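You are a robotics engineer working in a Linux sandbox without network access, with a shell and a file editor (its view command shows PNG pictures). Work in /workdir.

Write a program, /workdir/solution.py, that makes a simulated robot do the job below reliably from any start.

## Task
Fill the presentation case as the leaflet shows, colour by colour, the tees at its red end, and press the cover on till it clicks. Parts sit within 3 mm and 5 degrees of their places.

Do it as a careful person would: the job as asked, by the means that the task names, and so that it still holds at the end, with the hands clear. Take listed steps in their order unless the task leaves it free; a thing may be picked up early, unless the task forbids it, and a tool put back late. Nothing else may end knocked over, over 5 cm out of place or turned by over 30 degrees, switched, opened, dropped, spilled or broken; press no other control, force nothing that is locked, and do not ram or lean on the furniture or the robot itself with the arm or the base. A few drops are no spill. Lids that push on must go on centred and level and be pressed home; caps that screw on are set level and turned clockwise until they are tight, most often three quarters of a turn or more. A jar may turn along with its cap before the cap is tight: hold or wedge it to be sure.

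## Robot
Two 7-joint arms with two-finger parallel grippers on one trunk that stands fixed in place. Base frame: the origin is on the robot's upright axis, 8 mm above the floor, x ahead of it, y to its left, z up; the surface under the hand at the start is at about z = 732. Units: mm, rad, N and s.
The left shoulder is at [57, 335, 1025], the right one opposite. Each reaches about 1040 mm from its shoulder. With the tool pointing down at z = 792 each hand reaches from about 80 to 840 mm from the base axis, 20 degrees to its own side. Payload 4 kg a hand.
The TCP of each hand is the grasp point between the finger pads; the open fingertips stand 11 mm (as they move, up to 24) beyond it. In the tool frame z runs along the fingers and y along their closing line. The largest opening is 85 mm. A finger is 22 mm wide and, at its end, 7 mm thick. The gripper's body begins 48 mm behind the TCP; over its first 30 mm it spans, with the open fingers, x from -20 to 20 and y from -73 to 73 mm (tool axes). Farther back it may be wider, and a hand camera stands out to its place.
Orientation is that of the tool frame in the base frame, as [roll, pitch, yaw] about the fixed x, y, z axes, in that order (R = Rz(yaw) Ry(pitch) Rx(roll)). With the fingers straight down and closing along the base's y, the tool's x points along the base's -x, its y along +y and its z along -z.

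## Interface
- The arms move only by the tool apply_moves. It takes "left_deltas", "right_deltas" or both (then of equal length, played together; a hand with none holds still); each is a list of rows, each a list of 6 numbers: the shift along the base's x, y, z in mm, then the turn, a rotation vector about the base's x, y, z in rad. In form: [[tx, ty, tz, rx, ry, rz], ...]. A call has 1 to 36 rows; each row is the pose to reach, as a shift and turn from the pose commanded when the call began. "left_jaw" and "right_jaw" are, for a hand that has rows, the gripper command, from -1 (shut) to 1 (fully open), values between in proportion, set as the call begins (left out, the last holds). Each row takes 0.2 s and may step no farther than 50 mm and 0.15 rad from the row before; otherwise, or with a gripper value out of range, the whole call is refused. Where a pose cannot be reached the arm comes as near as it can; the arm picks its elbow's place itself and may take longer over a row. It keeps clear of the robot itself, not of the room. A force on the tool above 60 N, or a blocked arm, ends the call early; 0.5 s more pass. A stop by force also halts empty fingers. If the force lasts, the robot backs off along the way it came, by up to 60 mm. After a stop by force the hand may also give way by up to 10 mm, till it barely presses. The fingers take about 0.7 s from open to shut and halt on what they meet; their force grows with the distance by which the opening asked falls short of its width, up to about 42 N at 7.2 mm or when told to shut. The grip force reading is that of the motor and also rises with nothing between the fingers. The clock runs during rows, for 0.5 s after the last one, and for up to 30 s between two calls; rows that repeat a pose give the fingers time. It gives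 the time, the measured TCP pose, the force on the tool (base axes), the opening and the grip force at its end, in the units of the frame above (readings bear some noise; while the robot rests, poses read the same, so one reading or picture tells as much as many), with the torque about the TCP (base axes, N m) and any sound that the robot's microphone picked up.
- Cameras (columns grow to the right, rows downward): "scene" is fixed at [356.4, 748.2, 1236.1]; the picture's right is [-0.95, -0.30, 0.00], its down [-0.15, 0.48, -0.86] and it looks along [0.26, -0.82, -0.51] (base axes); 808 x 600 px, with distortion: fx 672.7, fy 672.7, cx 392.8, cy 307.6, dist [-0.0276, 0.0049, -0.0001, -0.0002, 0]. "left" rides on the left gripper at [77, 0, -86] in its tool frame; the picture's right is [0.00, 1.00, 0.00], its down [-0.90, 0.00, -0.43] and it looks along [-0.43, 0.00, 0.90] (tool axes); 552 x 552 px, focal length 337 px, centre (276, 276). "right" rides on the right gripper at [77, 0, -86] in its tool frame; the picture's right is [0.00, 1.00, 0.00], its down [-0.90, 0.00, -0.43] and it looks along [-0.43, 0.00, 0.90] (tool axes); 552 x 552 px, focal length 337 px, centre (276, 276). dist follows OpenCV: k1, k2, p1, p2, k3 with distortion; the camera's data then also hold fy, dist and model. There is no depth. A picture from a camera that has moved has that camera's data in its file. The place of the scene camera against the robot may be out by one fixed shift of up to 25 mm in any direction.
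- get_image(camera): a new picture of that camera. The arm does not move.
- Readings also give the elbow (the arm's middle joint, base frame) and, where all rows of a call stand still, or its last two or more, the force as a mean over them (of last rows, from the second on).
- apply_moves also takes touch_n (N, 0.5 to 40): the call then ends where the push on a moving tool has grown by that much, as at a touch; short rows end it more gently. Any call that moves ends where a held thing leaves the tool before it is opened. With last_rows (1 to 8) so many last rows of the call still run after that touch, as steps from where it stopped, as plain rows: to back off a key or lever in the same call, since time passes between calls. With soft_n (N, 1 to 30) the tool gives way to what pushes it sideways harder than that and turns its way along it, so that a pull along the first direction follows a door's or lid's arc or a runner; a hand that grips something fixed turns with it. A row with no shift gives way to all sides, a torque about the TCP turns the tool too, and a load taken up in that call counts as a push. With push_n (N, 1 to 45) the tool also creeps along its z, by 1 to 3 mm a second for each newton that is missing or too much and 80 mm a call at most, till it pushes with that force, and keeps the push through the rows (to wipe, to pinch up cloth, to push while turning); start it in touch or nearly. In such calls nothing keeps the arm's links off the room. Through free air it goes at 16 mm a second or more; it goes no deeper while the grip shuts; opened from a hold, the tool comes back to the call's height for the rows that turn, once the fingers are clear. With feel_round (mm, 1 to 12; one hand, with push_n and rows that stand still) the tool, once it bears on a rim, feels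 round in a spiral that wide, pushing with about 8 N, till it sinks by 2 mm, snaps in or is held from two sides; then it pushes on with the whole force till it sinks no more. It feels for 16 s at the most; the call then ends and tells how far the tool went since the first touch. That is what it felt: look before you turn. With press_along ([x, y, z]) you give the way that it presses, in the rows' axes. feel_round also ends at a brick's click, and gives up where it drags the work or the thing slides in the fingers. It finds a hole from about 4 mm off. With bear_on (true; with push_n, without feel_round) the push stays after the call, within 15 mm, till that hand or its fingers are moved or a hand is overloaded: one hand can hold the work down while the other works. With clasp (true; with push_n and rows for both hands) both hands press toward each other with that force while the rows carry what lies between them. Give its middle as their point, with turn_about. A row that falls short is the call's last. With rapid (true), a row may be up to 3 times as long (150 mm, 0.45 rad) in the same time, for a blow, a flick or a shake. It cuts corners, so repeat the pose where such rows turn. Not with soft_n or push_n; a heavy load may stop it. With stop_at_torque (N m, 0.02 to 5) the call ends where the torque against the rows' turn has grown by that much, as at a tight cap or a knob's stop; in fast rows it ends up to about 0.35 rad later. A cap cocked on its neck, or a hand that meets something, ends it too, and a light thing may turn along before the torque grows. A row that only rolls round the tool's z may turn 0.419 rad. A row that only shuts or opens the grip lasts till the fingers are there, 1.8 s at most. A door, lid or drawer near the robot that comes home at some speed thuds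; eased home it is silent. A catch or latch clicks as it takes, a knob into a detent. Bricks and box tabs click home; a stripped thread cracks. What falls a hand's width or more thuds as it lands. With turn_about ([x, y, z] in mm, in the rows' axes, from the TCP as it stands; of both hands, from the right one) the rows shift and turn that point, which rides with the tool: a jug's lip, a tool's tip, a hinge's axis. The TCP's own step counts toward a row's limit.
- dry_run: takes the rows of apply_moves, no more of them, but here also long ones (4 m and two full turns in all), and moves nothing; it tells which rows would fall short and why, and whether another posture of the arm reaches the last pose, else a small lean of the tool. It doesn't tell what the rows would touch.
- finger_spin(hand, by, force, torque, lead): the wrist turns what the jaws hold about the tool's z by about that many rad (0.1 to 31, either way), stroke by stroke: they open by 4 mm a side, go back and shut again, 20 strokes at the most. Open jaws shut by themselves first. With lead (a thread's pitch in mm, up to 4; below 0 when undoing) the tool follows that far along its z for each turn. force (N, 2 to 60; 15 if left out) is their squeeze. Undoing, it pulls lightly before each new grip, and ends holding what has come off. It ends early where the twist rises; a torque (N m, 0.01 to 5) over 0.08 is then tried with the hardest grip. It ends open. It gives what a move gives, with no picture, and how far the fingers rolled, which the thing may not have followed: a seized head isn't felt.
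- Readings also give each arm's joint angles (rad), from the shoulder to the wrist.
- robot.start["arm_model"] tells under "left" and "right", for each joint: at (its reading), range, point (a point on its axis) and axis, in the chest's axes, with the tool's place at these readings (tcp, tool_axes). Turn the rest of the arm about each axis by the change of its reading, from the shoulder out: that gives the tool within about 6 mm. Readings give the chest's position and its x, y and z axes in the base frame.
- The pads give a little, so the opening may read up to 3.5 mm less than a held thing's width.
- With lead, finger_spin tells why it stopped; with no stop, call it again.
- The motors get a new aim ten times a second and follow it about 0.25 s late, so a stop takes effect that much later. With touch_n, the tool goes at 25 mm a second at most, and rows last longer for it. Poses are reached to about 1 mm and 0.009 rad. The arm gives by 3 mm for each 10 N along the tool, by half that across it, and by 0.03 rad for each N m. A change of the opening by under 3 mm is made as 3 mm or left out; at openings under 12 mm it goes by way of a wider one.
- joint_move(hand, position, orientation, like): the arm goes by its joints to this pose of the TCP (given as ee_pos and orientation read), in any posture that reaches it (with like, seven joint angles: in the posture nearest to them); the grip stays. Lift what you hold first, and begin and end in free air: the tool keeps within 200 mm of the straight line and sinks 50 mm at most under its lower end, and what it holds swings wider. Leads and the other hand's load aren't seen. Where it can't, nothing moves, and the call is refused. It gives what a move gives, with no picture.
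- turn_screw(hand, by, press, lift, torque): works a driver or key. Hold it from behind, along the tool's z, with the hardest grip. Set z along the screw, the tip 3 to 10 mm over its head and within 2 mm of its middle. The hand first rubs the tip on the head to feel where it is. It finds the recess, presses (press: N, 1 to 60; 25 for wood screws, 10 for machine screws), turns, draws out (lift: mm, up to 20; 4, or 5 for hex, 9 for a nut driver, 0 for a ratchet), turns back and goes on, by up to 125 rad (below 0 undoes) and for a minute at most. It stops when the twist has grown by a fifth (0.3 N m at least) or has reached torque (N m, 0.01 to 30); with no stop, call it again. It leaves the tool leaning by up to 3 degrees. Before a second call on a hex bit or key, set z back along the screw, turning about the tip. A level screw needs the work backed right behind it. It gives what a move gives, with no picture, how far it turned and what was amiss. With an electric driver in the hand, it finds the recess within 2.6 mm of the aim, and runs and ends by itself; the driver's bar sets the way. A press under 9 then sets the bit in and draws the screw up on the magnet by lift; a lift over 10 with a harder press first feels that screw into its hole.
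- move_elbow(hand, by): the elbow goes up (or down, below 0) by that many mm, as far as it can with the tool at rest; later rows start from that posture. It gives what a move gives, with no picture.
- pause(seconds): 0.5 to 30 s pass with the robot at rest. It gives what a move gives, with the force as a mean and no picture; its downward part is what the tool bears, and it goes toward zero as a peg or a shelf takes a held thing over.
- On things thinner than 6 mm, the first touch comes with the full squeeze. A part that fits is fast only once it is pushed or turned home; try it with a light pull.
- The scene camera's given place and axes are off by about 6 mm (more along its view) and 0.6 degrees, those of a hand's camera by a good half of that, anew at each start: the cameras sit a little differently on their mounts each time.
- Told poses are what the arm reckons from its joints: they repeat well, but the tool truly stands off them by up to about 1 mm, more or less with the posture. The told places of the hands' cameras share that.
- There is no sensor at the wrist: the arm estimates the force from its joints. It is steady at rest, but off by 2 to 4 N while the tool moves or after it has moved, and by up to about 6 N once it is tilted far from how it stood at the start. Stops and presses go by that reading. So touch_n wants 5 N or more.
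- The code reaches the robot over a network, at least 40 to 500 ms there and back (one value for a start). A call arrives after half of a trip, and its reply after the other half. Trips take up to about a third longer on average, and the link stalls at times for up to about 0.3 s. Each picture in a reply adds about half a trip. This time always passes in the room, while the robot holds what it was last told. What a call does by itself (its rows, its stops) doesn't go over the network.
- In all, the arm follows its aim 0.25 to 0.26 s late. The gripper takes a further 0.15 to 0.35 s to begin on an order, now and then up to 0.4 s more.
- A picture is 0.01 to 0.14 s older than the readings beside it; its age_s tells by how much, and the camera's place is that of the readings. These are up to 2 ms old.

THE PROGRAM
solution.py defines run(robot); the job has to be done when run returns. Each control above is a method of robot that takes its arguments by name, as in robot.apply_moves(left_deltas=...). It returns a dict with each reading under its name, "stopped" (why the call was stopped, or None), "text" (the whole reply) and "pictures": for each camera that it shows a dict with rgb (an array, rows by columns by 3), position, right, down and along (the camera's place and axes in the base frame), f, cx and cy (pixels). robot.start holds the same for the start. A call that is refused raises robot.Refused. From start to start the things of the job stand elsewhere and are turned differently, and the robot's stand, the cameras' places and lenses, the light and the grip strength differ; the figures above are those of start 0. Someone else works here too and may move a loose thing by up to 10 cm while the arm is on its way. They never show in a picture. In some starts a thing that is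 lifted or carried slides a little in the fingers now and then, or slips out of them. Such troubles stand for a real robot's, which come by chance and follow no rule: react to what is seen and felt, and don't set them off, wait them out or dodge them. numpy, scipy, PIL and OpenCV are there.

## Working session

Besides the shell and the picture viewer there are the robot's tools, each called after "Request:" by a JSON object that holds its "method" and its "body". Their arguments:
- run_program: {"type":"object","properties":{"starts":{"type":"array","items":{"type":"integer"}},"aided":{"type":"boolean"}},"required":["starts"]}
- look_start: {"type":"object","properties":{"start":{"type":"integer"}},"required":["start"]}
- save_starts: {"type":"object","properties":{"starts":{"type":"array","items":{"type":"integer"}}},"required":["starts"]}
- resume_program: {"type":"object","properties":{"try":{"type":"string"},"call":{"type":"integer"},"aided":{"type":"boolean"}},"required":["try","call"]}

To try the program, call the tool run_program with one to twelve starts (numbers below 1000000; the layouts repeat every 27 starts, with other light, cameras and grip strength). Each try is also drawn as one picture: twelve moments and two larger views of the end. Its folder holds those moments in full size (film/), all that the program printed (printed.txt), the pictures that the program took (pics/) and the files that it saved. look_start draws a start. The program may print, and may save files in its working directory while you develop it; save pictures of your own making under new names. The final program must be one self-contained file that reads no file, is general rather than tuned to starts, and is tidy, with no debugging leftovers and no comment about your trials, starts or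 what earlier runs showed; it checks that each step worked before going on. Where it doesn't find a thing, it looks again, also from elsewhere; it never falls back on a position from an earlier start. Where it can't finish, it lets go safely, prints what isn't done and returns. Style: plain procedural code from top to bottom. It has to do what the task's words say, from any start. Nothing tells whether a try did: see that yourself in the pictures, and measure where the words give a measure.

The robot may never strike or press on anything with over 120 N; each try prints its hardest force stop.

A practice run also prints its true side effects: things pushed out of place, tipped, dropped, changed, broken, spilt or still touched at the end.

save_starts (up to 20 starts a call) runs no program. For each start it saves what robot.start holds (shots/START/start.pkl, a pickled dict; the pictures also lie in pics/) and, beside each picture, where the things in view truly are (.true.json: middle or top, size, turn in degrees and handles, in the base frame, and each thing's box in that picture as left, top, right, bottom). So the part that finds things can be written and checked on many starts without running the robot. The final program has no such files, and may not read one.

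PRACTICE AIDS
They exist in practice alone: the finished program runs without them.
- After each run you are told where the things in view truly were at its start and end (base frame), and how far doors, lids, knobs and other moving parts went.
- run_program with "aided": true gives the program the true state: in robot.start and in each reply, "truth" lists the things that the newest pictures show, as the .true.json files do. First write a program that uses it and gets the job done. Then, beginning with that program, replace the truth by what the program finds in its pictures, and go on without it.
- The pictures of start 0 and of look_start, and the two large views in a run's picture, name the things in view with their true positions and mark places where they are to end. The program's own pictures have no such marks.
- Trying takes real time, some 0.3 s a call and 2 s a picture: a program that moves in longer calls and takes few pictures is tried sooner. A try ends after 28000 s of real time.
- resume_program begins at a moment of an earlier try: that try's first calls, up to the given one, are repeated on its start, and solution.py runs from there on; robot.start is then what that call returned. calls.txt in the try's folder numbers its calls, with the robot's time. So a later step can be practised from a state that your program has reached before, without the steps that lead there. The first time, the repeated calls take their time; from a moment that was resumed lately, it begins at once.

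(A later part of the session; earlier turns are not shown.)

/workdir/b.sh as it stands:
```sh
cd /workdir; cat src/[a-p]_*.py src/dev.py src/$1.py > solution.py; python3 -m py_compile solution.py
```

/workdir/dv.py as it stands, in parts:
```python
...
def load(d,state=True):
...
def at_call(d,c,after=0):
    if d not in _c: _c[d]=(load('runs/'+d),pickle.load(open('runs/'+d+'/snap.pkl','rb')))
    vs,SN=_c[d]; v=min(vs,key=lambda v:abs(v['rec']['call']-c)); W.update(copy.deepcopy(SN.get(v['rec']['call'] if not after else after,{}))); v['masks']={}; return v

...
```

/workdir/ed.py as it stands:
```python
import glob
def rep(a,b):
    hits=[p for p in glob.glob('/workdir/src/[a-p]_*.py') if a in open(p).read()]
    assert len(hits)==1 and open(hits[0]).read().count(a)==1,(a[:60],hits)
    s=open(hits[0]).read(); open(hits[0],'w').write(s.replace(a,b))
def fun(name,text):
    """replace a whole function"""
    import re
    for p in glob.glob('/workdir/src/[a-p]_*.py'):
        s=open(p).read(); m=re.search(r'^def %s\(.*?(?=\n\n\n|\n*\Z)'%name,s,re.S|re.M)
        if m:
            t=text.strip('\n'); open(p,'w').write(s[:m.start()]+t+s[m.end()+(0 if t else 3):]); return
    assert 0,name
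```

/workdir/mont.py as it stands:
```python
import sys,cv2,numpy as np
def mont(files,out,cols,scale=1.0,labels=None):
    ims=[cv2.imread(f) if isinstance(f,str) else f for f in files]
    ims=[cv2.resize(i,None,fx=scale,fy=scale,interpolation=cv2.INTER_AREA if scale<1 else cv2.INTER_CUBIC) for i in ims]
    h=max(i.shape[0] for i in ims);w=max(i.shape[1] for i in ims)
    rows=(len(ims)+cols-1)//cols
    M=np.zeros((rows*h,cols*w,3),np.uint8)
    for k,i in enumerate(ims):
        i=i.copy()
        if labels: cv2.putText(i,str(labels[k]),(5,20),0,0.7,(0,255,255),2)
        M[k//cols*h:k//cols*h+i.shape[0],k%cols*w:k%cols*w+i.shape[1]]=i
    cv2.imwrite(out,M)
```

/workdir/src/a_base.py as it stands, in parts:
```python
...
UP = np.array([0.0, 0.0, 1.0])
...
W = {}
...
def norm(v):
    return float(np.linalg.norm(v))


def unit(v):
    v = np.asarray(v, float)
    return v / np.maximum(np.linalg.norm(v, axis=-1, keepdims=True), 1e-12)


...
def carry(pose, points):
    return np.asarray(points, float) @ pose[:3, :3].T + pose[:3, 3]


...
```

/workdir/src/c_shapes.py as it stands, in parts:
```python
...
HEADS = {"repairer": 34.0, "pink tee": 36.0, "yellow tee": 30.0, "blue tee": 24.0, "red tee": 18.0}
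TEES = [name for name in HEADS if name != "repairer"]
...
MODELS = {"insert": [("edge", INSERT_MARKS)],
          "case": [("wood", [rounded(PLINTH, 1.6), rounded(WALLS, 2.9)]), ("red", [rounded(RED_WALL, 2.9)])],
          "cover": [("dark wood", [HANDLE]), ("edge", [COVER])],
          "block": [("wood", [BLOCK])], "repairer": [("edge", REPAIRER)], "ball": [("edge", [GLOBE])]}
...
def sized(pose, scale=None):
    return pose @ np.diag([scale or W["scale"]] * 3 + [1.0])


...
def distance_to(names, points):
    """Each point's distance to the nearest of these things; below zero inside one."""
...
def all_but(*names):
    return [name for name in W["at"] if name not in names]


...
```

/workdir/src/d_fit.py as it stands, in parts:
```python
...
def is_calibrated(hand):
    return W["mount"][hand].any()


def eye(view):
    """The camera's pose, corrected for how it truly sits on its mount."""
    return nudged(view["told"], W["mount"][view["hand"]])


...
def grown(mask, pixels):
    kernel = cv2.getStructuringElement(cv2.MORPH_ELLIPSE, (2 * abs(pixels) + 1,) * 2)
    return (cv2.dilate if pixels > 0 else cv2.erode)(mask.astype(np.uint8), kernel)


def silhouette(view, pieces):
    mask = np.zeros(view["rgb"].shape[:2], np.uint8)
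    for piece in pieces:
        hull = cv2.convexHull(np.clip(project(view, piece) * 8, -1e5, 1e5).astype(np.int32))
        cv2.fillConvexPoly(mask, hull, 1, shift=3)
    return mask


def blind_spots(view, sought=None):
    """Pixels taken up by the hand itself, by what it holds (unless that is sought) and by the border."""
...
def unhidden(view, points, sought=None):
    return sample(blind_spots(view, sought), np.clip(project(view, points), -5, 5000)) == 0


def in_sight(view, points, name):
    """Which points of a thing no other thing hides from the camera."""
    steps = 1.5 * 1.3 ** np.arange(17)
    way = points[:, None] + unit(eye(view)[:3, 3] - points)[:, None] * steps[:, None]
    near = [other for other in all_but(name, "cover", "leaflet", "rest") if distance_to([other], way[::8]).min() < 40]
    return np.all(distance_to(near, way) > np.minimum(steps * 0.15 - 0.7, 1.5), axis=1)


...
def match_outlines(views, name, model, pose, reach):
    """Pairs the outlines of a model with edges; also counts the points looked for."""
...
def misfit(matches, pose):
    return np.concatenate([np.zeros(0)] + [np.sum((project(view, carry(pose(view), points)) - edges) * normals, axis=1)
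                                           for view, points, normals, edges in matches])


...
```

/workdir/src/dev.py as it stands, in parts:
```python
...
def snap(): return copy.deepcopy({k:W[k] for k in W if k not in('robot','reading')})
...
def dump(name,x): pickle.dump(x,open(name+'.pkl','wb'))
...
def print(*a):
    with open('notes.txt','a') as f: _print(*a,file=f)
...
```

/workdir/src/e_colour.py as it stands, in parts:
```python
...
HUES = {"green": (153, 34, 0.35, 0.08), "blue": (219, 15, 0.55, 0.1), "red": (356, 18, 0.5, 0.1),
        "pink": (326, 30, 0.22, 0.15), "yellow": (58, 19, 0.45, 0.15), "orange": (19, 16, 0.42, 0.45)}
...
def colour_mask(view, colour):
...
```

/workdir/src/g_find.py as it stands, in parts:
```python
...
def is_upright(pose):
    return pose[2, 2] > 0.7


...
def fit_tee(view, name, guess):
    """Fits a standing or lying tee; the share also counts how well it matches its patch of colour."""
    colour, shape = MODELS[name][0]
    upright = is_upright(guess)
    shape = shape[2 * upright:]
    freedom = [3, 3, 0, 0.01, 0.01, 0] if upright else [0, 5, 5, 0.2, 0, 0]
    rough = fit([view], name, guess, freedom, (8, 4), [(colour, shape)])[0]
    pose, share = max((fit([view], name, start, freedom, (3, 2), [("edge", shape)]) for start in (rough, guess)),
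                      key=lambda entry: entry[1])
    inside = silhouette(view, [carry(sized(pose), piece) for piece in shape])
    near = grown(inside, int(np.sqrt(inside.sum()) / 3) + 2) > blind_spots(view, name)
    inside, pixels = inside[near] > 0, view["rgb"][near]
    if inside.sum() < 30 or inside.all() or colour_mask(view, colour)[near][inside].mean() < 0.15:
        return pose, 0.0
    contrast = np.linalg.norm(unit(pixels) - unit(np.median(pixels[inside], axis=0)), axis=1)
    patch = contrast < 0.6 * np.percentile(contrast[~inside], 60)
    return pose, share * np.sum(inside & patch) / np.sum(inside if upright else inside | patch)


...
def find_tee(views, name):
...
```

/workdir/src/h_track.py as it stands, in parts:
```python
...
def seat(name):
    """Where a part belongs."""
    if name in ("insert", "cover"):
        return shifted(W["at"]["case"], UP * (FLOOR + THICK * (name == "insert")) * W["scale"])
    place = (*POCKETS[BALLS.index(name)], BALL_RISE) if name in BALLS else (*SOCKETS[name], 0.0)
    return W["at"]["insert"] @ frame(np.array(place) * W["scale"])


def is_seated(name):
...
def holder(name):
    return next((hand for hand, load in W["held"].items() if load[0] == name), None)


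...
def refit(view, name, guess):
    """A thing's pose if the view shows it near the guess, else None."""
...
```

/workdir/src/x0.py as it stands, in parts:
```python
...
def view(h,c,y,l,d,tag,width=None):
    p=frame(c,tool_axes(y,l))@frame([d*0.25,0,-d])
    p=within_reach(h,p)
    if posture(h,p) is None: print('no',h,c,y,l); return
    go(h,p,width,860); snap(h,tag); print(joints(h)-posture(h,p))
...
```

View /workdir/tmp/a.png

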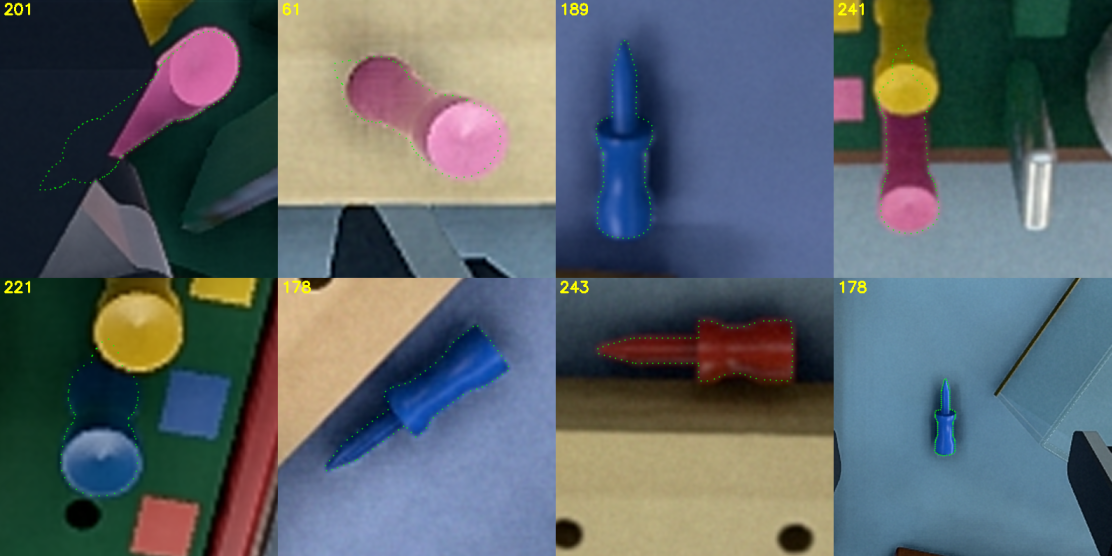

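```bash
cd /workdir && cat > /tmp/e.py <<'E'
import sys,re,glob; sys.path.insert(0,'/workdir')
from ed import *
rep('''    inside, pixels = inside[near] > 0, view["rgb"][near]
    if inside.sum() < 30 or inside.all() or colour_mask(view, colour)[near][inside].mean() < 0.15:
        return pose, 0.0
    contrast = np.linalg.norm(unit(pixels) - unit(np.median(pixels[inside], axis=0)), axis=1)
    patch = contrast < 0.6 * np.percentile(contrast[~inside], 60)
''','''    inside, pixels, coloured = inside[near] > 0, view["rgb"][near], colour_mask(view, colour)[near] > 0
    if inside.sum() < 30 or inside.all() or coloured[inside].mean() < 0.15:
        return pose, 0.0
    contrast = np.linalg.norm(unit(pixels) - unit(np.median(pixels[inside], axis=0)), axis=1)
    alike = contrast < 0.6 * np.percentile(contrast[~inside], 60)
    patch = np.where(inside, alike | coloured, alike & coloured)
''')
E
python3 /tmp/e.py; sh b.sh x5; cat > t16.py <<'E'
# find_tee from scratch in every view: hits, misses, false finds
from dv import *
import sys,collections
C=collections.Counter(); bad=[]; low=[]
for d in sys.argv[1:]:
    vs=load(d); SN=pickle.load(open(d+'/snap.pkl','rb'))
    for v in vs:
        c=v['rec']['call']; W.update(copy.deepcopy(SN[max(c,28)]))
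        if holder('cover') or 'snap' in W['heard']: continue
        t=v['rec']['truth'] or []; t=t.get('things',[]) if isinstance(t,dict) else t
        for n in TEES:
            if holder(n) or not is_calibrated(v['hand']): continue
            x=[x for x in t if x['name']==n.replace(' ',' castle ')]
            old=W['at'].pop(n,None); P=find_tee([v],n)
            if old is not None: W['at'][n]=old
            vis=False
            if old is not None and x:
                pts=carry(sized(old),[UP*4,UP*HEADS[n]]); vis=(unhidden(v,pts)&in_sight(v,pts,n)).all() and unit(eye(v)[:3,3]-old[:3,3])[2]>0.75
            if P is None:
                C['miss']+=vis
                if vis: low.append((d[5:],c,n))
            elif x and norm(carry(sized(P),UP*(HEADS[n]-20)/2)-x[0]['centre'])<6 and (old is None or norm((old-P)[:3,3])>30 or old[:3,2]@P[:3,2]>0.9): C['hit']+=1
            else: C['false']+=1; bad.append((d[5:],c,n,is_upright(P),P[:3,3].round(),round(fit_tee(v,n,P)[1],2),bool(vis)))
            # empty seat must not pass
            if 'insert' in W['at'] and is_seated('insert') and not is_seated(n) and refit(v,n,seat(n)) is not None: bad.append((d[5:],c,n,'EMPTY SEAT'))
        v['masks']={}
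print(C); print(low)
for b in bad: print(*b)
E
(python3 t16.py runs/018* > /tmp/o1 &  python3 t16.py runs/019* > /tmp/o2; wait); cat /tmp/o1 /tmp/o2
```

```text
Counter({'hit': 247, 'false': 146, 'miss': np.int64(8)})
[('018_start13', 173, 'pink tee'), ('018_start16', 201, 'pink tee'), ('018_start17', 173, 'pink tee'), ('018_start17', 262, 'pink tee'), ('018_start3', 174, 'pink tee'), ('018_start4', 173, 'pink tee'), ('018_start4', 187, 'pink tee'), ('018_start4', 276, 'pink tee')]
018_start1 12 blue tee False [482. 109. 777.] 0.55 False
018_start1 18 red tee False [428.  -2. 755.] 0.0 False
018_start1 28 pink tee False [512. 138. 755.] 0.63 False
018_start1 68 blue tee False [379. -43. 789.] 0.57 False
018_start1 74 blue tee False [377. -42. 789.] 0.56 False
018_start1 83 red tee False [392. -18. 789.] 0.48 False
018_start1 168 yellow tee False [362. -73. 788.] 0.55 False
018_start1 168 blue tee False [372. -46. 788.] 0.6 False
018_start1 168 red tee False [384. -20. 788.] 0.58 False
018_start1 174 yellow tee False [361. -73. 788.] 0.52 False
018_start1 174 blue tee False [373. -45. 788.] 0.57 False
018_start1 174 red tee False [385. -20. 788.] 0.54 False
018_start1 183 blue tee False [382. -31. 789.] 0.55 False
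018_start1 183 red tee False [387. -19. 789.] 0.53 False
018_start1 189 red tee False [388. -18. 789.] 0.5 False
018_start1 200 yellow tee False [483. -23. 755.] 0.65 False
018_start1 210 red tee False [388. -19. 789.] 0.5 False
018_start1 249 red tee False [ 352. -114.  755.] 0.66 False
018_start13 22 red tee False [902.  -2. 743.] 0.45 False
018_start13 24 blue tee False [ 615. -104.  743.] 0.59 False
018_start13 26 blue tee False [700. -90. 765.] 0.47 False
018_start13 41 blue tee False [764.  72. 743.] 0.61 False
018_start13 76 red tee False [651. 204. 743.] 0.56 False
018_start16 10 pink tee False [863. 258. 747.] 0.6 False
018_start16 12 pink tee False [502. 134. 747.] 0.78 False
018_start16 18 pink tee False [582. 143. 747.] 0.56 False
018_start16 22 pink tee False [407. 127. 747.] 0.64 False
018_start16 22 yellow tee False [498. 135. 747.] 0.76 False
018_start16 59 pink tee False [399. 122. 747.] 0.63 False
018_start16 59 red tee False [545. 139. 747.] 0.55 False
018_start16 104 red tee False [890. 247. 747.] 0.62 False
018_start16 118 pink tee False [873. 296. 747.] 0.71 False
018_start16 159 pink tee False [376.   8. 747.] 0.63 False
018_start16 183 red tee False [467. 128. 747.] 0.68 False
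018_start16 189 red tee False [462. 127. 747.] 0.75 False
018_start16 219 pink tee False [422. 127. 747.] 0.53 False
018_start16 232 pink tee False [562.  10. 747.] 0.74 True
018_start17 10 red tee False [916. -34. 755.] 0.58 False
018_start17 18 pink tee False [576. 252. 755.] 0.0 False
018_start17 59 yellow tee False [689. 151. 755.] 0.6 False
018_start17 67 pink tee False [730.  73. 788.] 0.54 False
018_start17 67 yellow tee False [725.  45. 788.] 0.71 False
018_start17 73 pink tee False [734.  55. 788.] 0.65 False
018_start17 73 yellow tee False [718.  67. 788.] 0.53 False
018_start17 73 blue tee False [727.  35. 788.] 0.5 False
018_start17 88 pink tee False [671.  94. 755.] 0.5 False
018_start17 88 red tee False [524.  10. 755.] 0.53 False
018_start17 90 yellow tee False [723.  43. 787.] 0.65 False
018_start17 96 pink tee False [574.  75. 755.] 0.66 False
018_start17 102 pink tee False [580.  76. 755.] 0.62 False
018_start17 110 pink tee False [646.  89. 755.] 0.67 False
018_start17 110 red tee False [558.  72. 755.] 0.6 False
018_start17 116 pink tee False [704. 100. 755.] 0.8 False
018_start17 116 red tee False [575.  74. 755.] 0.76 False
018_start17 118 pink tee False [745.  44. 755.] 0.66 False
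018_start17 124 pink tee False [698. -28. 755.] 0.0 False
018_start17 124 red tee False [583. -52. 755.] 0.67 False
018_start17 130 pink tee False [669. -35. 755.] 0.64 False
018_start17 138 pink tee False [623. -43. 755.] 0.58 False
018_start17 144 pink tee False [636. -40. 755.] 0.64 False
018_start17 144 red tee False [529.  10. 787.] 0.51 False
018_start17 152 red tee False [627. -44. 755.] 0.71 False
018_start17 158 pink tee False [725. -25. 755.] 0.55 False
018_start17 167 red tee False [722.  83. 787.] 0.52 False
018_start17 173 yellow tee False [706. 151. 755.] 0.59 False
018_start17 182 blue tee False [726.  35. 787.] 0.55 False
018_start17 182 red tee False [736.  14. 787.] 0.79 False
018_start17 188 blue tee False [727.  36. 787.] 0.5 False
018_start17 188 red tee False [732.  13. 787.] 0.48 False
018_start17 201 pink tee False [551.  70. 755.] 0.61 False
018_start17 227 yellow tee False [ 955. -252.  755.] 0.63 False
018_start17 236 blue tee False [ 910. -236.  755.] 0.56 False
018_start2 12 red tee False [884. 182. 748.] 0.0 False
018_start2 16 yellow tee False [531. 149. 748.] 0.68 False
018_start2 24 yellow tee False [503. 147. 748.] 0.73 False
018_start2 26 blue tee False [514. 266. 748.] 0.67 False
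018_start2 30 yellow tee False [535. 150. 748.] 0.62 False
018_start2 79 pink tee False [749. 297. 748.] 0.52 False
018_start2 93 red tee False [732. 298. 748.] 0.0 False
018_start2 133 blue tee False [710.  11. 748.] 0.63 False
018_start2 184 red tee False [512. 147. 748.] 0.81 False
018_start2 190 red tee False [507. 144. 748.] 0.64 False
018_start2 201 red tee False [617. 157. 748.] 0.56 False
018_start2 223 blue tee False [428.  80. 783.] 0.55 False
018_start2 236 red tee False [427. 107. 783.] 0.63 False
018_start2 238 yellow tee False [935. 219. 748.] 0.53 False
018_start2 238 red tee False [895. 175. 748.] 0.53 False
018_start2 244 pink tee False [856.  50. 748.] 0.52 False
018_start2 271 red tee False [461. 143. 748.] 0.56 False
018_start22 8 yellow tee False [687. 197. 742.] 0.64 False
018_start22 18 yellow tee False [687. 173. 742.] 0.78 False
018_start22 20 blue tee False [417. 202. 764.] 0.5 False
018_start22 22 yellow tee False [684. 266. 752.] 0.58 False
018_start22 26 yellow tee False [721. 143. 742.] 0.54 False
018_start22 43 blue tee False [417. 212. 763.] 0.54 False
018_start22 60 blue tee False [714. -23. 775.] 0.59 False
018_start22 62 yellow tee False [ 644. -108.  742.] 0.86 False
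018_start22 91 yellow tee False [794. 211. 752.] 0.53 False
018_start22 91 red tee False [725.  25. 742.] 0.68 False
018_start22 147 yellow tee False [799. 237. 752.] 0.55 False
018_start3 8 yellow tee False [439. -43. 746.] 0.63 False
018_start3 8 blue tee False [371. 250. 767.] 0.46 False
018_start3 10 red tee False [587.  30. 746.] 0.57 False
018_start3 12 yellow tee False [460.  -6. 746.] 0.83 False
018_start3 61 yellow tee False [ 723. -232.  746.] 0.77 False
018_start3 67 blue tee False [ 452. -137.  778.] 0.62 False
018_start3 73 blue tee False [584. -50. 746.] 0.48 False
018_start3 168 blue tee False [ 663. -116.  746.] 0.44 False
018_start3 168 red tee False [577. -58. 746.] 0.61 False
018_start3 174 red tee False [568. -73. 746.] 0.66 False
018_start3 188 blue tee False [575. -70. 746.] 0.52 False
018_start3 188 red tee False [ 436. -127.  778.] 0.53 False
018_start3 190 yellow tee False [ 696. -193.  746.] 0.6 False
018_start3 190 red tee False [579. -54. 746.] 0.63 False
018_start4 8 yellow tee False [454. -35. 751.] 0.66 False
018_start4 8 red tee False [438. -71. 751.] 0.93 False
018_start4 10 pink tee False [904. -29. 751.] 0.58 False
018_start4 10 blue tee False [579. 163. 751.] 0.64 False
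018_start4 12 pink tee False [427. -85. 751.] 0.61 False
018_start4 12 blue tee False [392. 131. 751.] 0.51 False
018_start4 12 red tee False [494.  37. 751.] 0.54 False
018_start4 16 blue tee False [453. 122. 751.] 0.62 False
018_start4 16 red tee False [496.  41. 751.] 0.53 False
018_start4 18 pink tee False [486.  23. 751.] 0.67 False
018_start4 18 blue tee False [541.  74. 751.] 0.45 False
018_start4 20 pink tee False [577. 142. 751.] 0.55 False
018_start4 20 blue tee False [481. 119. 751.] 0.73 False
018_start4 28 pink tee False [502.  46. 751.] 0.8 False
018_start4 59 pink tee False [583. -69. 786.] 0.6 False
018_start4 61 yellow tee False [ 738. -246.  751.] 0.72 False
018_start4 82 pink tee False [461. -56. 786.] 0.61 False
018_start4 96 pink tee False [460.  -5. 751.] 0.41 False
018_start4 102 pink tee False [470. -36. 786.] 0.59 False
018_start4 116 pink tee False [609. -29. 751.] 0.0 False
018_start4 118 blue tee False [810. 124. 751.] 0.56 False
018_start4 132 blue tee False [813. 146. 751.] 0.55 False
018_start4 138 pink tee False [616. -23. 751.] 0.0 False
018_start4 144 pink tee False [602. -28. 786.] 0.65 False
018_start4 146 blue tee False [812. 131. 751.] 0.64 False
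018_start4 152 pink tee False [587. -78. 751.] 0.68 False
018_start4 158 pink tee False [583. -85. 751.] 0.69 False
018_start4 167 red tee False [459. -59. 785.] 0.46 False
018_start4 198 pink tee False [421. -93. 751.] 0.46 False
018_start4 198 yellow tee False [467. -10. 751.] 0.68 False
018_start4 231 pink tee False [ 504. -185.  751.] 0.53 False
018_start4 246 pink tee False [500.  46. 751.] 0.0 True
Counter({'hit': 417, 'false': 186, 'miss': np.int64(4)})
[('019_start12', 174, 'pink tee'), ('019_start20', 180, 'pink tee'), ('019_start20', 241, 'pink tee'), ('019_start21', 184, 'pink tee')]
019_start10 8 yellow tee False [318. 361. 757.] 0.52 False
019_start10 8 blue tee False [330. 376. 757.] 0.54 False
019_start10 12 blue tee False [321. 362. 757.] 0.5 False
019_start10 14 blue tee False [327. 377. 757.] 0.53 False
019_start10 18 red tee False [342. 386. 757.] 0.6 False
019_start10 20 blue tee False [323. 360. 757.] 0.59 False
019_start10 26 red tee False [879.  67. 736.] 0.55 False
019_start10 34 pink tee False [761. 276. 736.] 0.51 False
019_start10 44 pink tee False [767. 246. 736.] 0.58 False
019_start10 67 pink tee False [710. 132. 736.] 0.75 False
019_start10 88 blue tee EMPTY SEAT
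019_start10 90 blue tee False [650. 158. 769.] 0.5 False
019_start10 118 red tee False [711. 130. 736.] 0.6 False
019_start10 124 red tee False [700. 166. 769.] 0.56 False
019_start10 132 pink tee False [657. 179. 736.] 0.56 False
019_start10 245 red tee False [650. -54. 736.] 0.67 False
019_start11 12 blue tee False [548. 254. 775.] 0.53 False
019_start11 12 red tee False [902. 176. 754.] 0.47 False
019_start11 14 blue tee False [543. 252. 775.] 0.52 False
019_start11 20 blue tee False [547. 254. 775.] 0.51 False
019_start11 30 red tee False [574. 162. 754.] 0.49 False
019_start11 47 blue tee False [530. 138. 786.] 0.49 False
019_start11 77 red tee False [515. -41. 754.] 0.59 False
019_start11 164 red tee False [916. -26. 754.] 0.49 False
019_start11 170 red tee False [499. 149. 754.] 0.53 False
019_start11 176 red tee False [499. 149. 754.] 0.56 False
019_start11 178 yellow tee False [781. -99. 754.] 0.76 False
019_start12 8 blue tee False [405. 180. 774.] 0.58 False
019_start12 8 red tee False [435.  48. 752.] 0.57 False
019_start12 43 pink tee False [434.  47. 752.] 0.7 False
019_start12 62 yellow tee False [550. -58. 752.] 0.63 False
019_start12 168 red tee False [626.  74. 785.] 0.52 False
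019_start12 227 yellow tee False [571. -56. 752.] 0.71 False
019_start12 256 red tee False [508. -73. 752.] 0.61 False
019_start14 8 blue tee False [499. 187. 757.] 0.48 False
019_start14 12 blue tee False [514. 185. 757.] 0.47 False
019_start14 14 blue tee False [498. 191. 757.] 0.5 False
019_start14 18 pink tee False [737.  91. 736.] 0.46 False
019_start14 18 red tee False [490. 190. 757.] 0.52 False
019_start14 26 red tee False [865.  28. 736.] 0.57 False
019_start14 35 yellow tee False [546. 183. 757.] 0.52 False
019_start14 35 blue tee False [515. 181. 757.] 0.55 False
019_start14 70 yellow tee False [577. -88. 736.] 0.64 False
019_start14 185 yellow tee False [ 572. -223.  736.] 0.55 False
019_start15 8 yellow tee False [530.  39. 743.] 0.65 False
019_start15 12 yellow tee False [507.  30. 743.] 0.72 False
019_start15 26 yellow tee False [700. 111. 743.] 0.65 False
019_start15 76 yellow tee False [675. 143. 752.] 0.53 False
019_start15 102 yellow tee False [733. 114. 743.] 0.58 False
019_start15 194 red tee False [460. -85. 775.] 0.49 False
019_start18 10 pink tee False [592. -80. 749.] 0.65 False
019_start18 20 red tee False [478. -10. 749.] 0.57 False
019_start18 69 blue tee False [ 579. -164.  781.] 0.5 False
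019_start18 75 red tee False [ 569. -179.  781.] 0.51 False
019_start18 90 blue tee True [ 566. -151.  775.] 0.49 False
019_start18 90 blue tee EMPTY SEAT
019_start18 106 red tee False [704. 219. 749.] 0.0 False
019_start18 120 red tee False [703. 219. 749.] 0.57 False
019_start18 170 red tee False [ 638. -123.  749.] 0.0 False
019_start18 217 red tee False [ 573. -174.  780.] 0.52 False
019_start18 248 red tee False [ 582. -201.  749.] 0.58 False
019_start19 10 yellow tee False [460.   7. 738.] 0.66 False
019_start19 12 red tee False [784.  77. 738.] 0.5 False
019_start19 14 red tee False [432. -12. 738.] 0.63 False
019_start19 20 yellow tee False [474.  19. 738.] 0.75 False
019_start19 30 yellow tee False [474.  18. 738.] 0.73 False
019_start19 84 red tee False [ 448. -128.  770.] 0.54 False
019_start19 90 red tee False [ 448. -128.  771.] 0.56 False
019_start19 104 yellow tee False [618. 131. 738.] 0.53 False
019_start19 120 red tee False [792.  87. 738.] 0.5 False
019_start19 148 blue tee False [755. 189. 738.] 0.59 False
019_start19 179 yellow tee False [ 711. -277.  738.] 0.63 False
019_start19 212 blue tee False [421. -81. 770.] 0.77 False
019_start19 227 yellow tee False [484.  24. 738.] 0.62 False
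019_start19 233 red tee False [414. -66. 770.] 0.52 False
019_start19 238 red tee False [783.  97. 738.] 0.58 False
019_start19 253 blue tee False [425. -76. 770.] 0.49 False
019_start20 8 blue tee False [487. 200. 766.] 0.57 False
019_start20 10 blue tee False [706. -30. 746.] 0.54 False
019_start20 10 red tee False [873.  23. 746.] 0.63 False
019_start20 14 blue tee False [489. 200. 766.] 0.53 False
019_start20 18 blue tee False [635.  38. 746.] 0.65 False
019_start20 24 blue tee False [486. 138. 746.] 0.61 False
019_start20 26 yellow tee False [ 613. -324.  746.] 0.61 False
019_start20 26 red tee False [874.  50. 746.] 0.62 False
019_start20 61 yellow tee False [ 612. -319.  746.] 0.66 False
019_start20 106 blue tee False [785. 117. 746.] 0.56 False
019_start20 106 red tee False [863.  24. 746.] 0.58 False
019_start20 118 pink tee False [ 706. -195.  746.] 0.24 False
019_start20 135 blue tee False [675.  25. 746.] 0.52 False
019_start20 150 blue tee False [787. 156. 746.] 0.59 False
019_start20 174 red tee False [725. -85. 746.] 0.79 False
019_start20 180 red tee False [723. -77. 746.] 0.76 False
019_start20 200 yellow tee False [ 615. -381.  746.] 0.92 False
019_start20 200 red tee False [ 724. -150.  777.] 0.46 False
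019_start20 206 yellow tee False [ 614. -333.  746.] 0.77 False
019_start20 209 blue tee False [ 627. -467.  768.] 0.62 False
019_start20 234 blue tee False [ 623. -359.  746.] 0.51 False
019_start20 244 blue tee False [ 622. -343.  746.] 0.54 False
019_start20 263 yellow tee False [591. -96. 746.] 0.76 False
019_start20 269 yellow tee False [592. -97. 746.] 0.73 False
019_start21 34 yellow tee False [ 678. -199.  741.] 0.71 False
019_start21 36 blue tee False [483. 116. 763.] 0.58 False
019_start21 36 red tee False [405. -58. 741.] 0.65 False
019_start21 52 blue tee False [ 543. -153.  775.] 0.54 False
019_start21 52 red tee False [ 538. -189.  775.] 0.53 False
019_start21 81 yellow tee False [ 673. -198.  741.] 0.67 False
019_start21 98 red tee False [728. 192. 741.] 0.42 False
019_start21 126 red tee False [846.  96. 741.] 0.55 False
019_start21 154 yellow tee EMPTY SEAT
019_start21 156 yellow tee False [664. 165. 741.] 0.6 False
019_start21 184 red tee False [575. -87. 741.] 0.44 False
019_start21 205 yellow tee False [ 549. -122.  775.] 0.56 False
019_start21 229 yellow tee False [ 662. -233.  741.] 0.76 False
019_start21 248 yellow tee False [ 660. -275.  741.] 0.69 False
019_start21 248 blue tee False [ 542. -163.  775.] 0.53 False
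019_start21 254 yellow tee False [ 660. -294.  741.] 0.78 True
019_start21 259 yellow tee False [ 412. -202.  741.] 0.7 False
019_start5 8 blue tee False [333. 188. 775.] 0.59 False
019_start5 26 yellow tee False [712. 102. 755.] 0.69 False
019_start5 34 yellow tee False [687.  95. 755.] 0.69 False
019_start5 67 red tee False [681. -28. 755.] 0.61 False
019_start5 73 red tee False [671.  21. 755.] 0.58 False
019_start5 76 pink tee False [766. 141. 755.] 0.46 False
019_start5 118 red tee False [675.   6. 755.] 0.57 False
019_start5 124 yellow tee False [712. 104. 755.] 0.54 False
019_start5 130 yellow tee False [713. 104. 755.] 0.52 False
019_start5 152 yellow tee False [734. 106. 755.] 0.56 False
019_start5 167 blue tee False [623.  30. 786.] 0.54 False
019_start5 173 yellow tee False [603.  25. 786.] 0.58 False
019_start5 200 yellow tee False [766. 115. 755.] 0.5 False
019_start6 10 red tee False [489.  96. 755.] 0.62 False
019_start6 12 pink tee False [912.  61. 755.] 0.4 False
019_start6 14 yellow tee False [563. 112. 755.] 0.71 False
019_start6 14 red tee False [491.  98. 755.] 0.58 False
019_start6 16 blue tee False [532. 460. 777.] 0.53 False
019_start6 24 red tee False [551. 453. 777.] 0.58 False
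019_start6 26 yellow tee False [498. 474. 777.] 0.57 False
019_start6 43 red tee False [523. -35. 755.] 0.64 False
019_start6 45 pink tee False [502. 169. 755.] 0.63 False
019_start6 45 yellow tee False [562. 112. 755.] 0.65 False
019_start6 45 red tee False [499. 100. 755.] 0.57 False
019_start6 84 blue tee False [466.  31. 788.] 0.52 False
019_start6 84 red tee False [461.  54. 788.] 0.57 False
019_start6 90 yellow tee False [473.   0. 788.] 0.58 False
019_start6 93 red tee False [739. 226. 755.] 0.59 False
019_start6 105 red tee False [460.  53. 789.] 0.57 False
019_start6 113 pink tee False [659.  -4. 755.] 0.6 False
019_start6 119 pink tee False [662.  -6. 755.] 0.5 False
019_start6 127 pink tee False [556. -28. 755.] 0.8 False
019_start6 133 pink tee False [567. -27. 755.] 0.55 False
019_start6 147 red tee False [463.  54. 789.] 0.53 False
019_start6 184 yellow tee False [465.  19. 788.] 0.5 False
019_start6 184 blue tee False [461.  41. 788.] 0.6 False
019_start6 190 blue tee False [463.  38. 789.] 0.54 False
019_start6 190 red tee False [458.  53. 789.] 0.55 False
019_start6 237 red tee False [459.  55. 788.] 0.51 False
019_start6 243 red tee False [459.  55. 788.] 0.55 False
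019_start8 10 blue tee False [392. 280. 777.] 0.62 False
019_start8 12 pink tee False [915. -54. 755.] 0.54 False
019_start8 12 red tee False [614.  47. 755.] 0.67 False
019_start8 14 yellow tee False [401. 261. 777.] 0.52 False
019_start8 14 blue tee False [397. 268. 777.] 0.57 False
019_start8 20 blue tee False [400. 270. 777.] 0.59 False
019_start8 20 red tee False [429.  91. 755.] 0.77 False
019_start8 46 pink tee False [539. -69. 789.] 0.7 False
019_start8 46 yellow tee False [420.  17. 789.] 0.51 False
019_start8 46 blue tee False [425.  37. 789.] 0.54 False
019_start8 63 yellow tee False [ 718. -153.  755.] 0.77 False
019_start8 63 blue tee False [649.   7. 755.] 0.64 False
019_start8 84 red tee False [503. -68. 755.] 0.62 False
019_start8 90 red tee False [428.  50. 789.] 0.52 False
019_start8 98 pink tee False [593. -84. 755.] 0.48 False
019_start8 104 pink tee False [595. -85. 755.] 0.52 False
019_start8 118 pink tee False [491. -55. 789.] 0.68 False
019_start8 126 pink tee False [559. -73. 789.] 0.67 False
019_start8 126 red tee False [521. -71. 755.] 0.76 False
019_start8 132 pink tee False [596. -80. 789.] 0.63 False
019_start8 132 red tee False [537. -74. 755.] 0.76 False
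019_start8 140 pink tee False [613. -43. 789.] 0.55 False
019_start8 146 pink tee False [619. -16. 790.] 0.55 False
019_start8 154 pink tee False [608. -88. 755.] 0.85 False
019_start8 154 red tee False [426.  51. 788.] 0.55 False
019_start8 160 pink tee False [554. -79. 755.] 0.7 False
019_start8 169 blue tee False [419.  38. 788.] 0.54 False
019_start8 169 red tee False [424.  52. 788.] 0.51 False
019_start8 175 yellow tee False [417.  18. 788.] 0.51 False
019_start8 180 red tee False [621. -78. 755.] 0.61 False
019_start8 191 red tee False [423. -53. 755.] 0.57 False
```

```bash
cd /workdir && cat > t17.py <<'E'
from dv import *
import sys,solution
R=[]; ctx={}
_f=solution.fit_tee
def f(view,name,guess):
    pose,sc=_f(view,name,guess); up=is_upright(guess); colour,shape=MODELS[name][0]; shape=shape[2*up:]
    inside=silhouette(view,[carry(sized(pose),p) for p in shape]); tot=inside.sum()
    near=grown(inside,int(np.sqrt(inside.sum())/3)+2)>blind_spots(view,name)
    inside,pixels,col=inside[near]>0,view['rgb'][near],colour_mask(view,colour)[near]>0
    if inside.sum()<30 or inside.all(): return pose,sc
    med=np.median(pixels[inside],axis=0); con=np.linalg.norm(unit(pixels)-unit(med),axis=1); alike=con<0.6*np.percentile(con[~inside],60)
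    m,s=match_outlines([view],name,[('edge',shape)],lambda _:sized(pose),2); share=np.sum(np.abs(misfit(m,lambda _:sized(pose)))<1.3)/max(s,1)
    ax=carry(sized(pose),np.outer(np.linspace(3 if up else -15,HEADS[name]-2,10),UP)); x=ctx['x']; old=ctx['old']
    d=norm(carry(sized(pose),UP*(HEADS[name]-20)/2)-x[0]['centre']) if x else 999
    true=d<5 and (x[0]['tilt']<20)==up and (old is None or norm((old-pose)[:3,3])>40 or old[:3,2]@pose[:3,2]>0.95)
    hsv=cv2.cvtColor(med[None,None]/255,cv2.COLOR_RGB2HSV)[0,0]
    R.append(dict(d=ctx['d'],c=ctx['c'],n=name,up=up,true=bool(true),dist=d,share=share,iou=np.sum(inside&alike)/np.sum(inside|alike),ain=alike[inside].mean(),aout=alike[~inside].mean(),min_=col[inside].mean(),mout=col[~inside].mean(),
      either=(alike|col)[inside].mean(),both=(alike&col)[~inside].sum()/inside.sum(),c25=np.percentile(con[~inside],25),c60=np.percentile(con[~inside],60),vis=np.mean(unhidden(view,ax)&in_sight(view,ax,name)),pen=distance_to(all_but(name,'leaflet','rest'),ax).min(),
      hue=(hsv[0]-HUES[colour][0]+180)%360-180,sat=hsv[1],val=hsv[2],px=tot,src=ctx['src'],known=old is not None,score=sc,steep=unit(eye(view)[:3,3]-pose[:3,3])[2]))
    return pose,sc
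solution.fit_tee=f
for d in sys.argv[2:]:
    vs=load(d); SN=pickle.load(open(d+'/snap.pkl','rb'))
    for v in vs:
        c=v['rec']['call']; W.update(copy.deepcopy(SN[max(c,28)]))
        if holder('cover') or 'snap' in W['heard'] or c>290: continue
        t=v['rec']['truth'] or []; t=t.get('things',[]) if isinstance(t,dict) else t
        for n in TEES:
            if holder(n) or not is_calibrated(v['hand']): continue
            old=W['at'].pop(n,None); ctx.update(d=d[5:],c=c,old=old,src='find',x=[x for x in t if x['name']==n.replace(' ',' castle ')])
            find_tee([v],n)
            if old is not None: W['at'][n]=old
            ctx['src']='refit'
            if old is not None and ctx['x']: f(v,n,old)
            if 'insert' in W['at'] and is_seated('insert') and not is_seated(n): f(v,n,seat(n))
        v['masks']={}
pickle.dump(R,open(sys.argv[1],'wb'))
E
(python3 t17.py tmp/r1.pkl runs/018* runs/019_start{5,6} > /tmp/o1 2>&1 &  python3 t17.py tmp/r2.pkl runs/019_start{8,1?,2?} > /tmp/o2 2>&1; wait); tail -3 /tmp/o1 /tmp/o2
cat > t18.py <<'E'
import pickle,numpy as np
np.set_printoptions(precision=2,suppress=True,linewidth=200)
R=pickle.load(open('/workdir/tmp/r1.pkl','rb'))+pickle.load(open('/workdir/tmp/r2.pkl','rb'))
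A={k:np.array([r[k] for r in R]) for k in R[0]}; globals().update(A)
if __name__=='__main__':
  for u in (False,True):
    T=true&(up==u)&(vis>0.85)&(steep>0.7)&known; F=~true&(up==u)&(dist>25)&(score>0.35)
    print('up',u,T.sum(),F.sum())
    for k in 'share iou ain aout min_ mout either both c25 c60 vis pen hue sat'.split(): print('  ',k,np.percentile(A[k][T],[0,2,10,50,90,98,100]),np.percentile(A[k][F],[0,10,50,90,100]))
E
python3 t18.py
```

```text
up False 347 2297
   share [0.5  0.81 0.93 0.99 1.   1.   1.  ] [0.3  0.47 0.62 0.79 1.  ]
   iou [0.55 0.67 0.78 0.9  0.95 0.96 0.97] [0.1  0.21 0.3  0.51 0.84]
   ain [0.78 0.84 0.92 0.97 0.99 0.99 1.  ] [0.14 0.46 0.6  0.91 0.99]
   aout [0.   0.   0.01 0.02 0.09 0.17 0.19] [0.   0.18 0.46 0.56 0.59]
   min_ [0.   0.68 0.82 0.94 0.99 1.   1.  ] [0.15 0.19 0.3  0.49 0.93]
   mout [0.   0.   0.   0.02 0.1  0.18 0.21] [0.   0.   0.02 0.16 0.59]
   either [0.82 0.88 0.93 0.97 0.99 1.   1.  ] [0.45 0.64 0.81 0.92 0.99]
   both [0.   0.   0.   0.04 0.18 0.39 0.48] [0.   0.   0.03 0.21 0.79]
   c25 [0.15 0.26 0.28 0.4  0.71 0.75 0.8 ] [0.   0.02 0.08 0.3  0.62]
   c60 [0.16 0.29 0.32 0.43 0.73 0.84 0.88] [0.01 0.17 0.33 0.57 0.86]
   vis [0.9 0.9 1.  1.  1.  1.  1. ] [0.  0.1 1.  1.  1. ]
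   pen [  8.19  13.08  18.97  40.87  74.51 125.26 206.4 ] [ -6.05  -3.58   5.79  64.54 268.74]
   hue [-16.15 -10.87  -5.44  -0.63   6.     9.55  10.08] [-179.49  -61.03   13.42  149.99  179.9 ]
   sat [0.19 0.59 0.69 0.77 0.85 0.88 0.9 ] [0.05 0.31 0.51 0.67 0.99]
up True 830 86
   share [0.53 0.64 0.72 0.92 1.   1.   1.  ] [0.42 0.49 0.58 0.75 0.93]
   iou [0.14 0.51 0.58 0.71 0.92 0.97 0.98] [0.11 0.18 0.27 0.36 0.69]
   ain [0.17 0.66 0.88 1.   1.   1.   1.  ] [0.12 0.26 0.48 0.71 0.87]
   aout [0.   0.   0.01 0.18 0.33 0.43 0.53] [0.04 0.07 0.41 0.56 0.59]
   min_ [0.48 0.72 0.86 0.98 1.   1.   1.  ] [0.15 0.18 0.31 0.44 0.7 ]
   mout [0.   0.   0.   0.13 0.25 0.33 0.51] [0.   0.   0.03 0.12 0.15]
   either [0.73 0.88 0.96 1.   1.   1.   1.  ] [0.53 0.57 0.71 0.88 0.91]
   both [0.   0.   0.   0.25 0.38 0.48 0.71] [0.   0.   0.   0.05 0.13]
   c25 [0.11 0.14 0.19 0.35 0.54 0.72 1.04] [0.01 0.02 0.04 0.23 0.34]
   c60 [0.11 0.16 0.27 0.5  0.77 0.93 1.11] [0.04 0.05 0.18 0.34 0.54]
   vis [0.9 1.  1.  1.  1.  1.  1. ] [0.  0.8 1.  1.  1. ]
   pen [2.76 2.77 2.78 2.89 3.   3.   3.02] [-5.52  2.78  2.9   2.99  3.  ]
   hue [-32.53 -14.88 -10.19  -1.3   16.74  33.06  56.72] [-177.5   -97.23  -44.     93.2   166.61]
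   sat [0.26 0.36 0.43 0.76 0.91 0.96 0.98] [0.11 0.2  0.54 0.68 0.85]tail: option used in invalid context -- 3
```

```bash
cd /workdir && cat > /tmp/q.py <<'E'
import sys; sys.path.insert(0,'/workdir')
from t18 import *
def ev(nm,s):
  for u in (False,True):
    T=true&(up==u)&(vis>0.85)&(steep>0.7)&known; F=~true&(up==u)&(dist>25); N=~true&(up==u)&(dist<=25)
    print(nm,'up' if u else 'ly','true',np.sort(s[T])[:6],np.percentile(s[T],5).round(2),'false',np.sort(s[F])[::-1][:6],'near',np.sort(s[N])[::-1][:5])
ev('old',share*np.where(up,ain,iou)*(min_>0.4))
ev('old15',share*np.where(up,ain,iou)*(min_>0.15))
s=share*np.where(up,ain,iou)*(min_>0.15)*(vis>0.65)*(pen>0); ev('vis',s)
ok=(min_>0.2)*(vis>0.65)*(pen>0)
s=share*np.where(up,np.maximum(ain,min_),iou*np.minimum(min_/0.6,1))*ok; ev('new',s)
for i in np.argsort(-s*~true)[:14]: print(d[i],c[i],n[i],up[i],src[i],np.array([s[i],dist[i],share[i],iou[i],min_[i],vis[i],c25[i],hue[i],px[i]]))
for i in np.argsort(s+9*~(true&(vis>0.85)&(steep>0.7)))[:8]: print('T',d[i],c[i],n[i],up[i],src[i],np.array([s[i],dist[i],share[i],iou[i],min_[i],vis[i],c25[i],hue[i],px[i]]))
E
python3 /tmp/q.py
```

```text
old ly true [0.   0.35 0.39 0.41 0.42 0.44] 0.69 false [0.76 0.64 0.62 0.6  0.6  0.59] near [0.61 0.6  0.59 0.56 0.56]
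old up true [0.15 0.15 0.28 0.29 0.38 0.4 ] 0.64 false [0.81 0.55 0.43 0.35 0.34 0.33] near [0.96]
old15 ly true [0.   0.35 0.39 0.41 0.42 0.44] 0.69 false [0.76 0.64 0.62 0.62 0.6  0.6 ] near [0.61 0.6  0.59 0.56 0.56]
old15 up true [0.15 0.15 0.28 0.29 0.38 0.4 ] 0.64 false [0.81 0.55 0.43 0.43 0.41 0.41] near [0.96]
vis ly true [0.   0.35 0.39 0.41 0.42 0.44] 0.69 false [0.56 0.49 0.48 0.48 0.48 0.48] near [0.6  0.56 0.56 0.55 0.55]
vis up true [0.15 0.15 0.28 0.29 0.38 0.4 ] 0.64 false [0.43 0.41 0.4  0.4  0.39 0.39] near [0.]
new ly true [0.   0.35 0.39 0.41 0.42 0.44] 0.69 false [0.45 0.45 0.43 0.42 0.42 0.4 ] near [0.6  0.56 0.56 0.55 0.55]
new up true [0.38 0.4  0.59 0.6  0.61 0.61] 0.66 false [0.47 0.45 0.41 0.41 0.4  0.37] near [0.]
019_start18 176 blue tee False find [  0.6   17.71   0.82   0.73   0.83   1.     0.36  -5.27 422.  ]
018_start22 162 blue tee False find [   0.56   16.13    0.83    0.67    0.81    1.      0.37   -4.83 1179.  ]
018_start22 176 red tee False find [  0.56  16.83   0.81   0.69   0.76   0.9    0.59  10.86 961.  ]
018_start17 191 blue tee False find [   0.55   14.19    0.81    0.68    0.79    1.      0.32   -6.11 1677.  ]
019_start12 162 red tee False find [   0.55   24.75    0.69    0.79    0.73    1.      0.47    3.41 1052.  ]
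018_start2 236 blue tee False find [  0.54  19.91   0.85   0.64   0.73   1.     0.29   0.47 273.  ]
019_start12 174 blue tee False find [  0.53  14.16   0.72   0.73   0.84   1.     0.35  -6.63 490.  ]
018_start17 61 blue tee False find [  0.52  13.82   0.86   0.6    0.76   1.     0.28  -3.87 847.  ]
019_start10 130 blue tee False find [   0.51   17.64    0.75    0.68    0.77    0.9     0.36   -6.21 1395.  ]
019_start10 138 blue tee False find [  0.5   16.98   0.79   0.64   0.78   1.     0.33  -8.15 840.  ]
019_start12 68 blue tee False find [  0.5   15.44   0.68   0.73   0.84   1.     0.34  -5.53 654.  ]
019_start20 61 blue tee False find [  0.5   16.37   0.78   0.64   0.75   1.     0.32  -9.06 768.  ]
019_start12 60 blue tee False find [  0.5   14.16   0.7    0.71   0.83   1.     0.34  -6.42 791.  ]
019_start19 84 blue tee False find [  0.5   18.03   0.75   0.66   0.78   1.     0.3    0.11 879.  ]
T 018_start2 242 red tee False refit [  0.     1.64   0.95   0.79   0.     1.     0.15 -16.15 197.  ]
T 018_start3 102 blue tee False refit [  0.35   3.25   0.5    0.71   0.9    1.     0.29  -3.04 962.  ]
T 018_start16 201 pink tee True refit [   0.38    0.32    0.53    0.58    0.69    1.      0.47   -2.29 1669.  ]
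T 018_start3 174 blue tee False refit [   0.39    4.91    0.71    0.55    0.82    1.      0.24   -4.04 1454.  ]
T 018_start16 201 pink tee True find [   0.4     0.37    0.55    0.57    0.69    1.      0.47   -2.48 1655.  ]
T 019_start8 163 blue tee False refit [   0.41    4.34    0.75    0.55    0.81    1.      0.24   -5.09 1134.  ]
T 018_start3 168 blue tee False find [   0.42    4.37    0.58    0.73    0.88    1.      0.29   -2.77 1510.  ]
T 018_start3 110 blue tee False refit [  0.44   3.54   0.65   0.67   0.9    1.     0.25  -3.28 642.  ]
```

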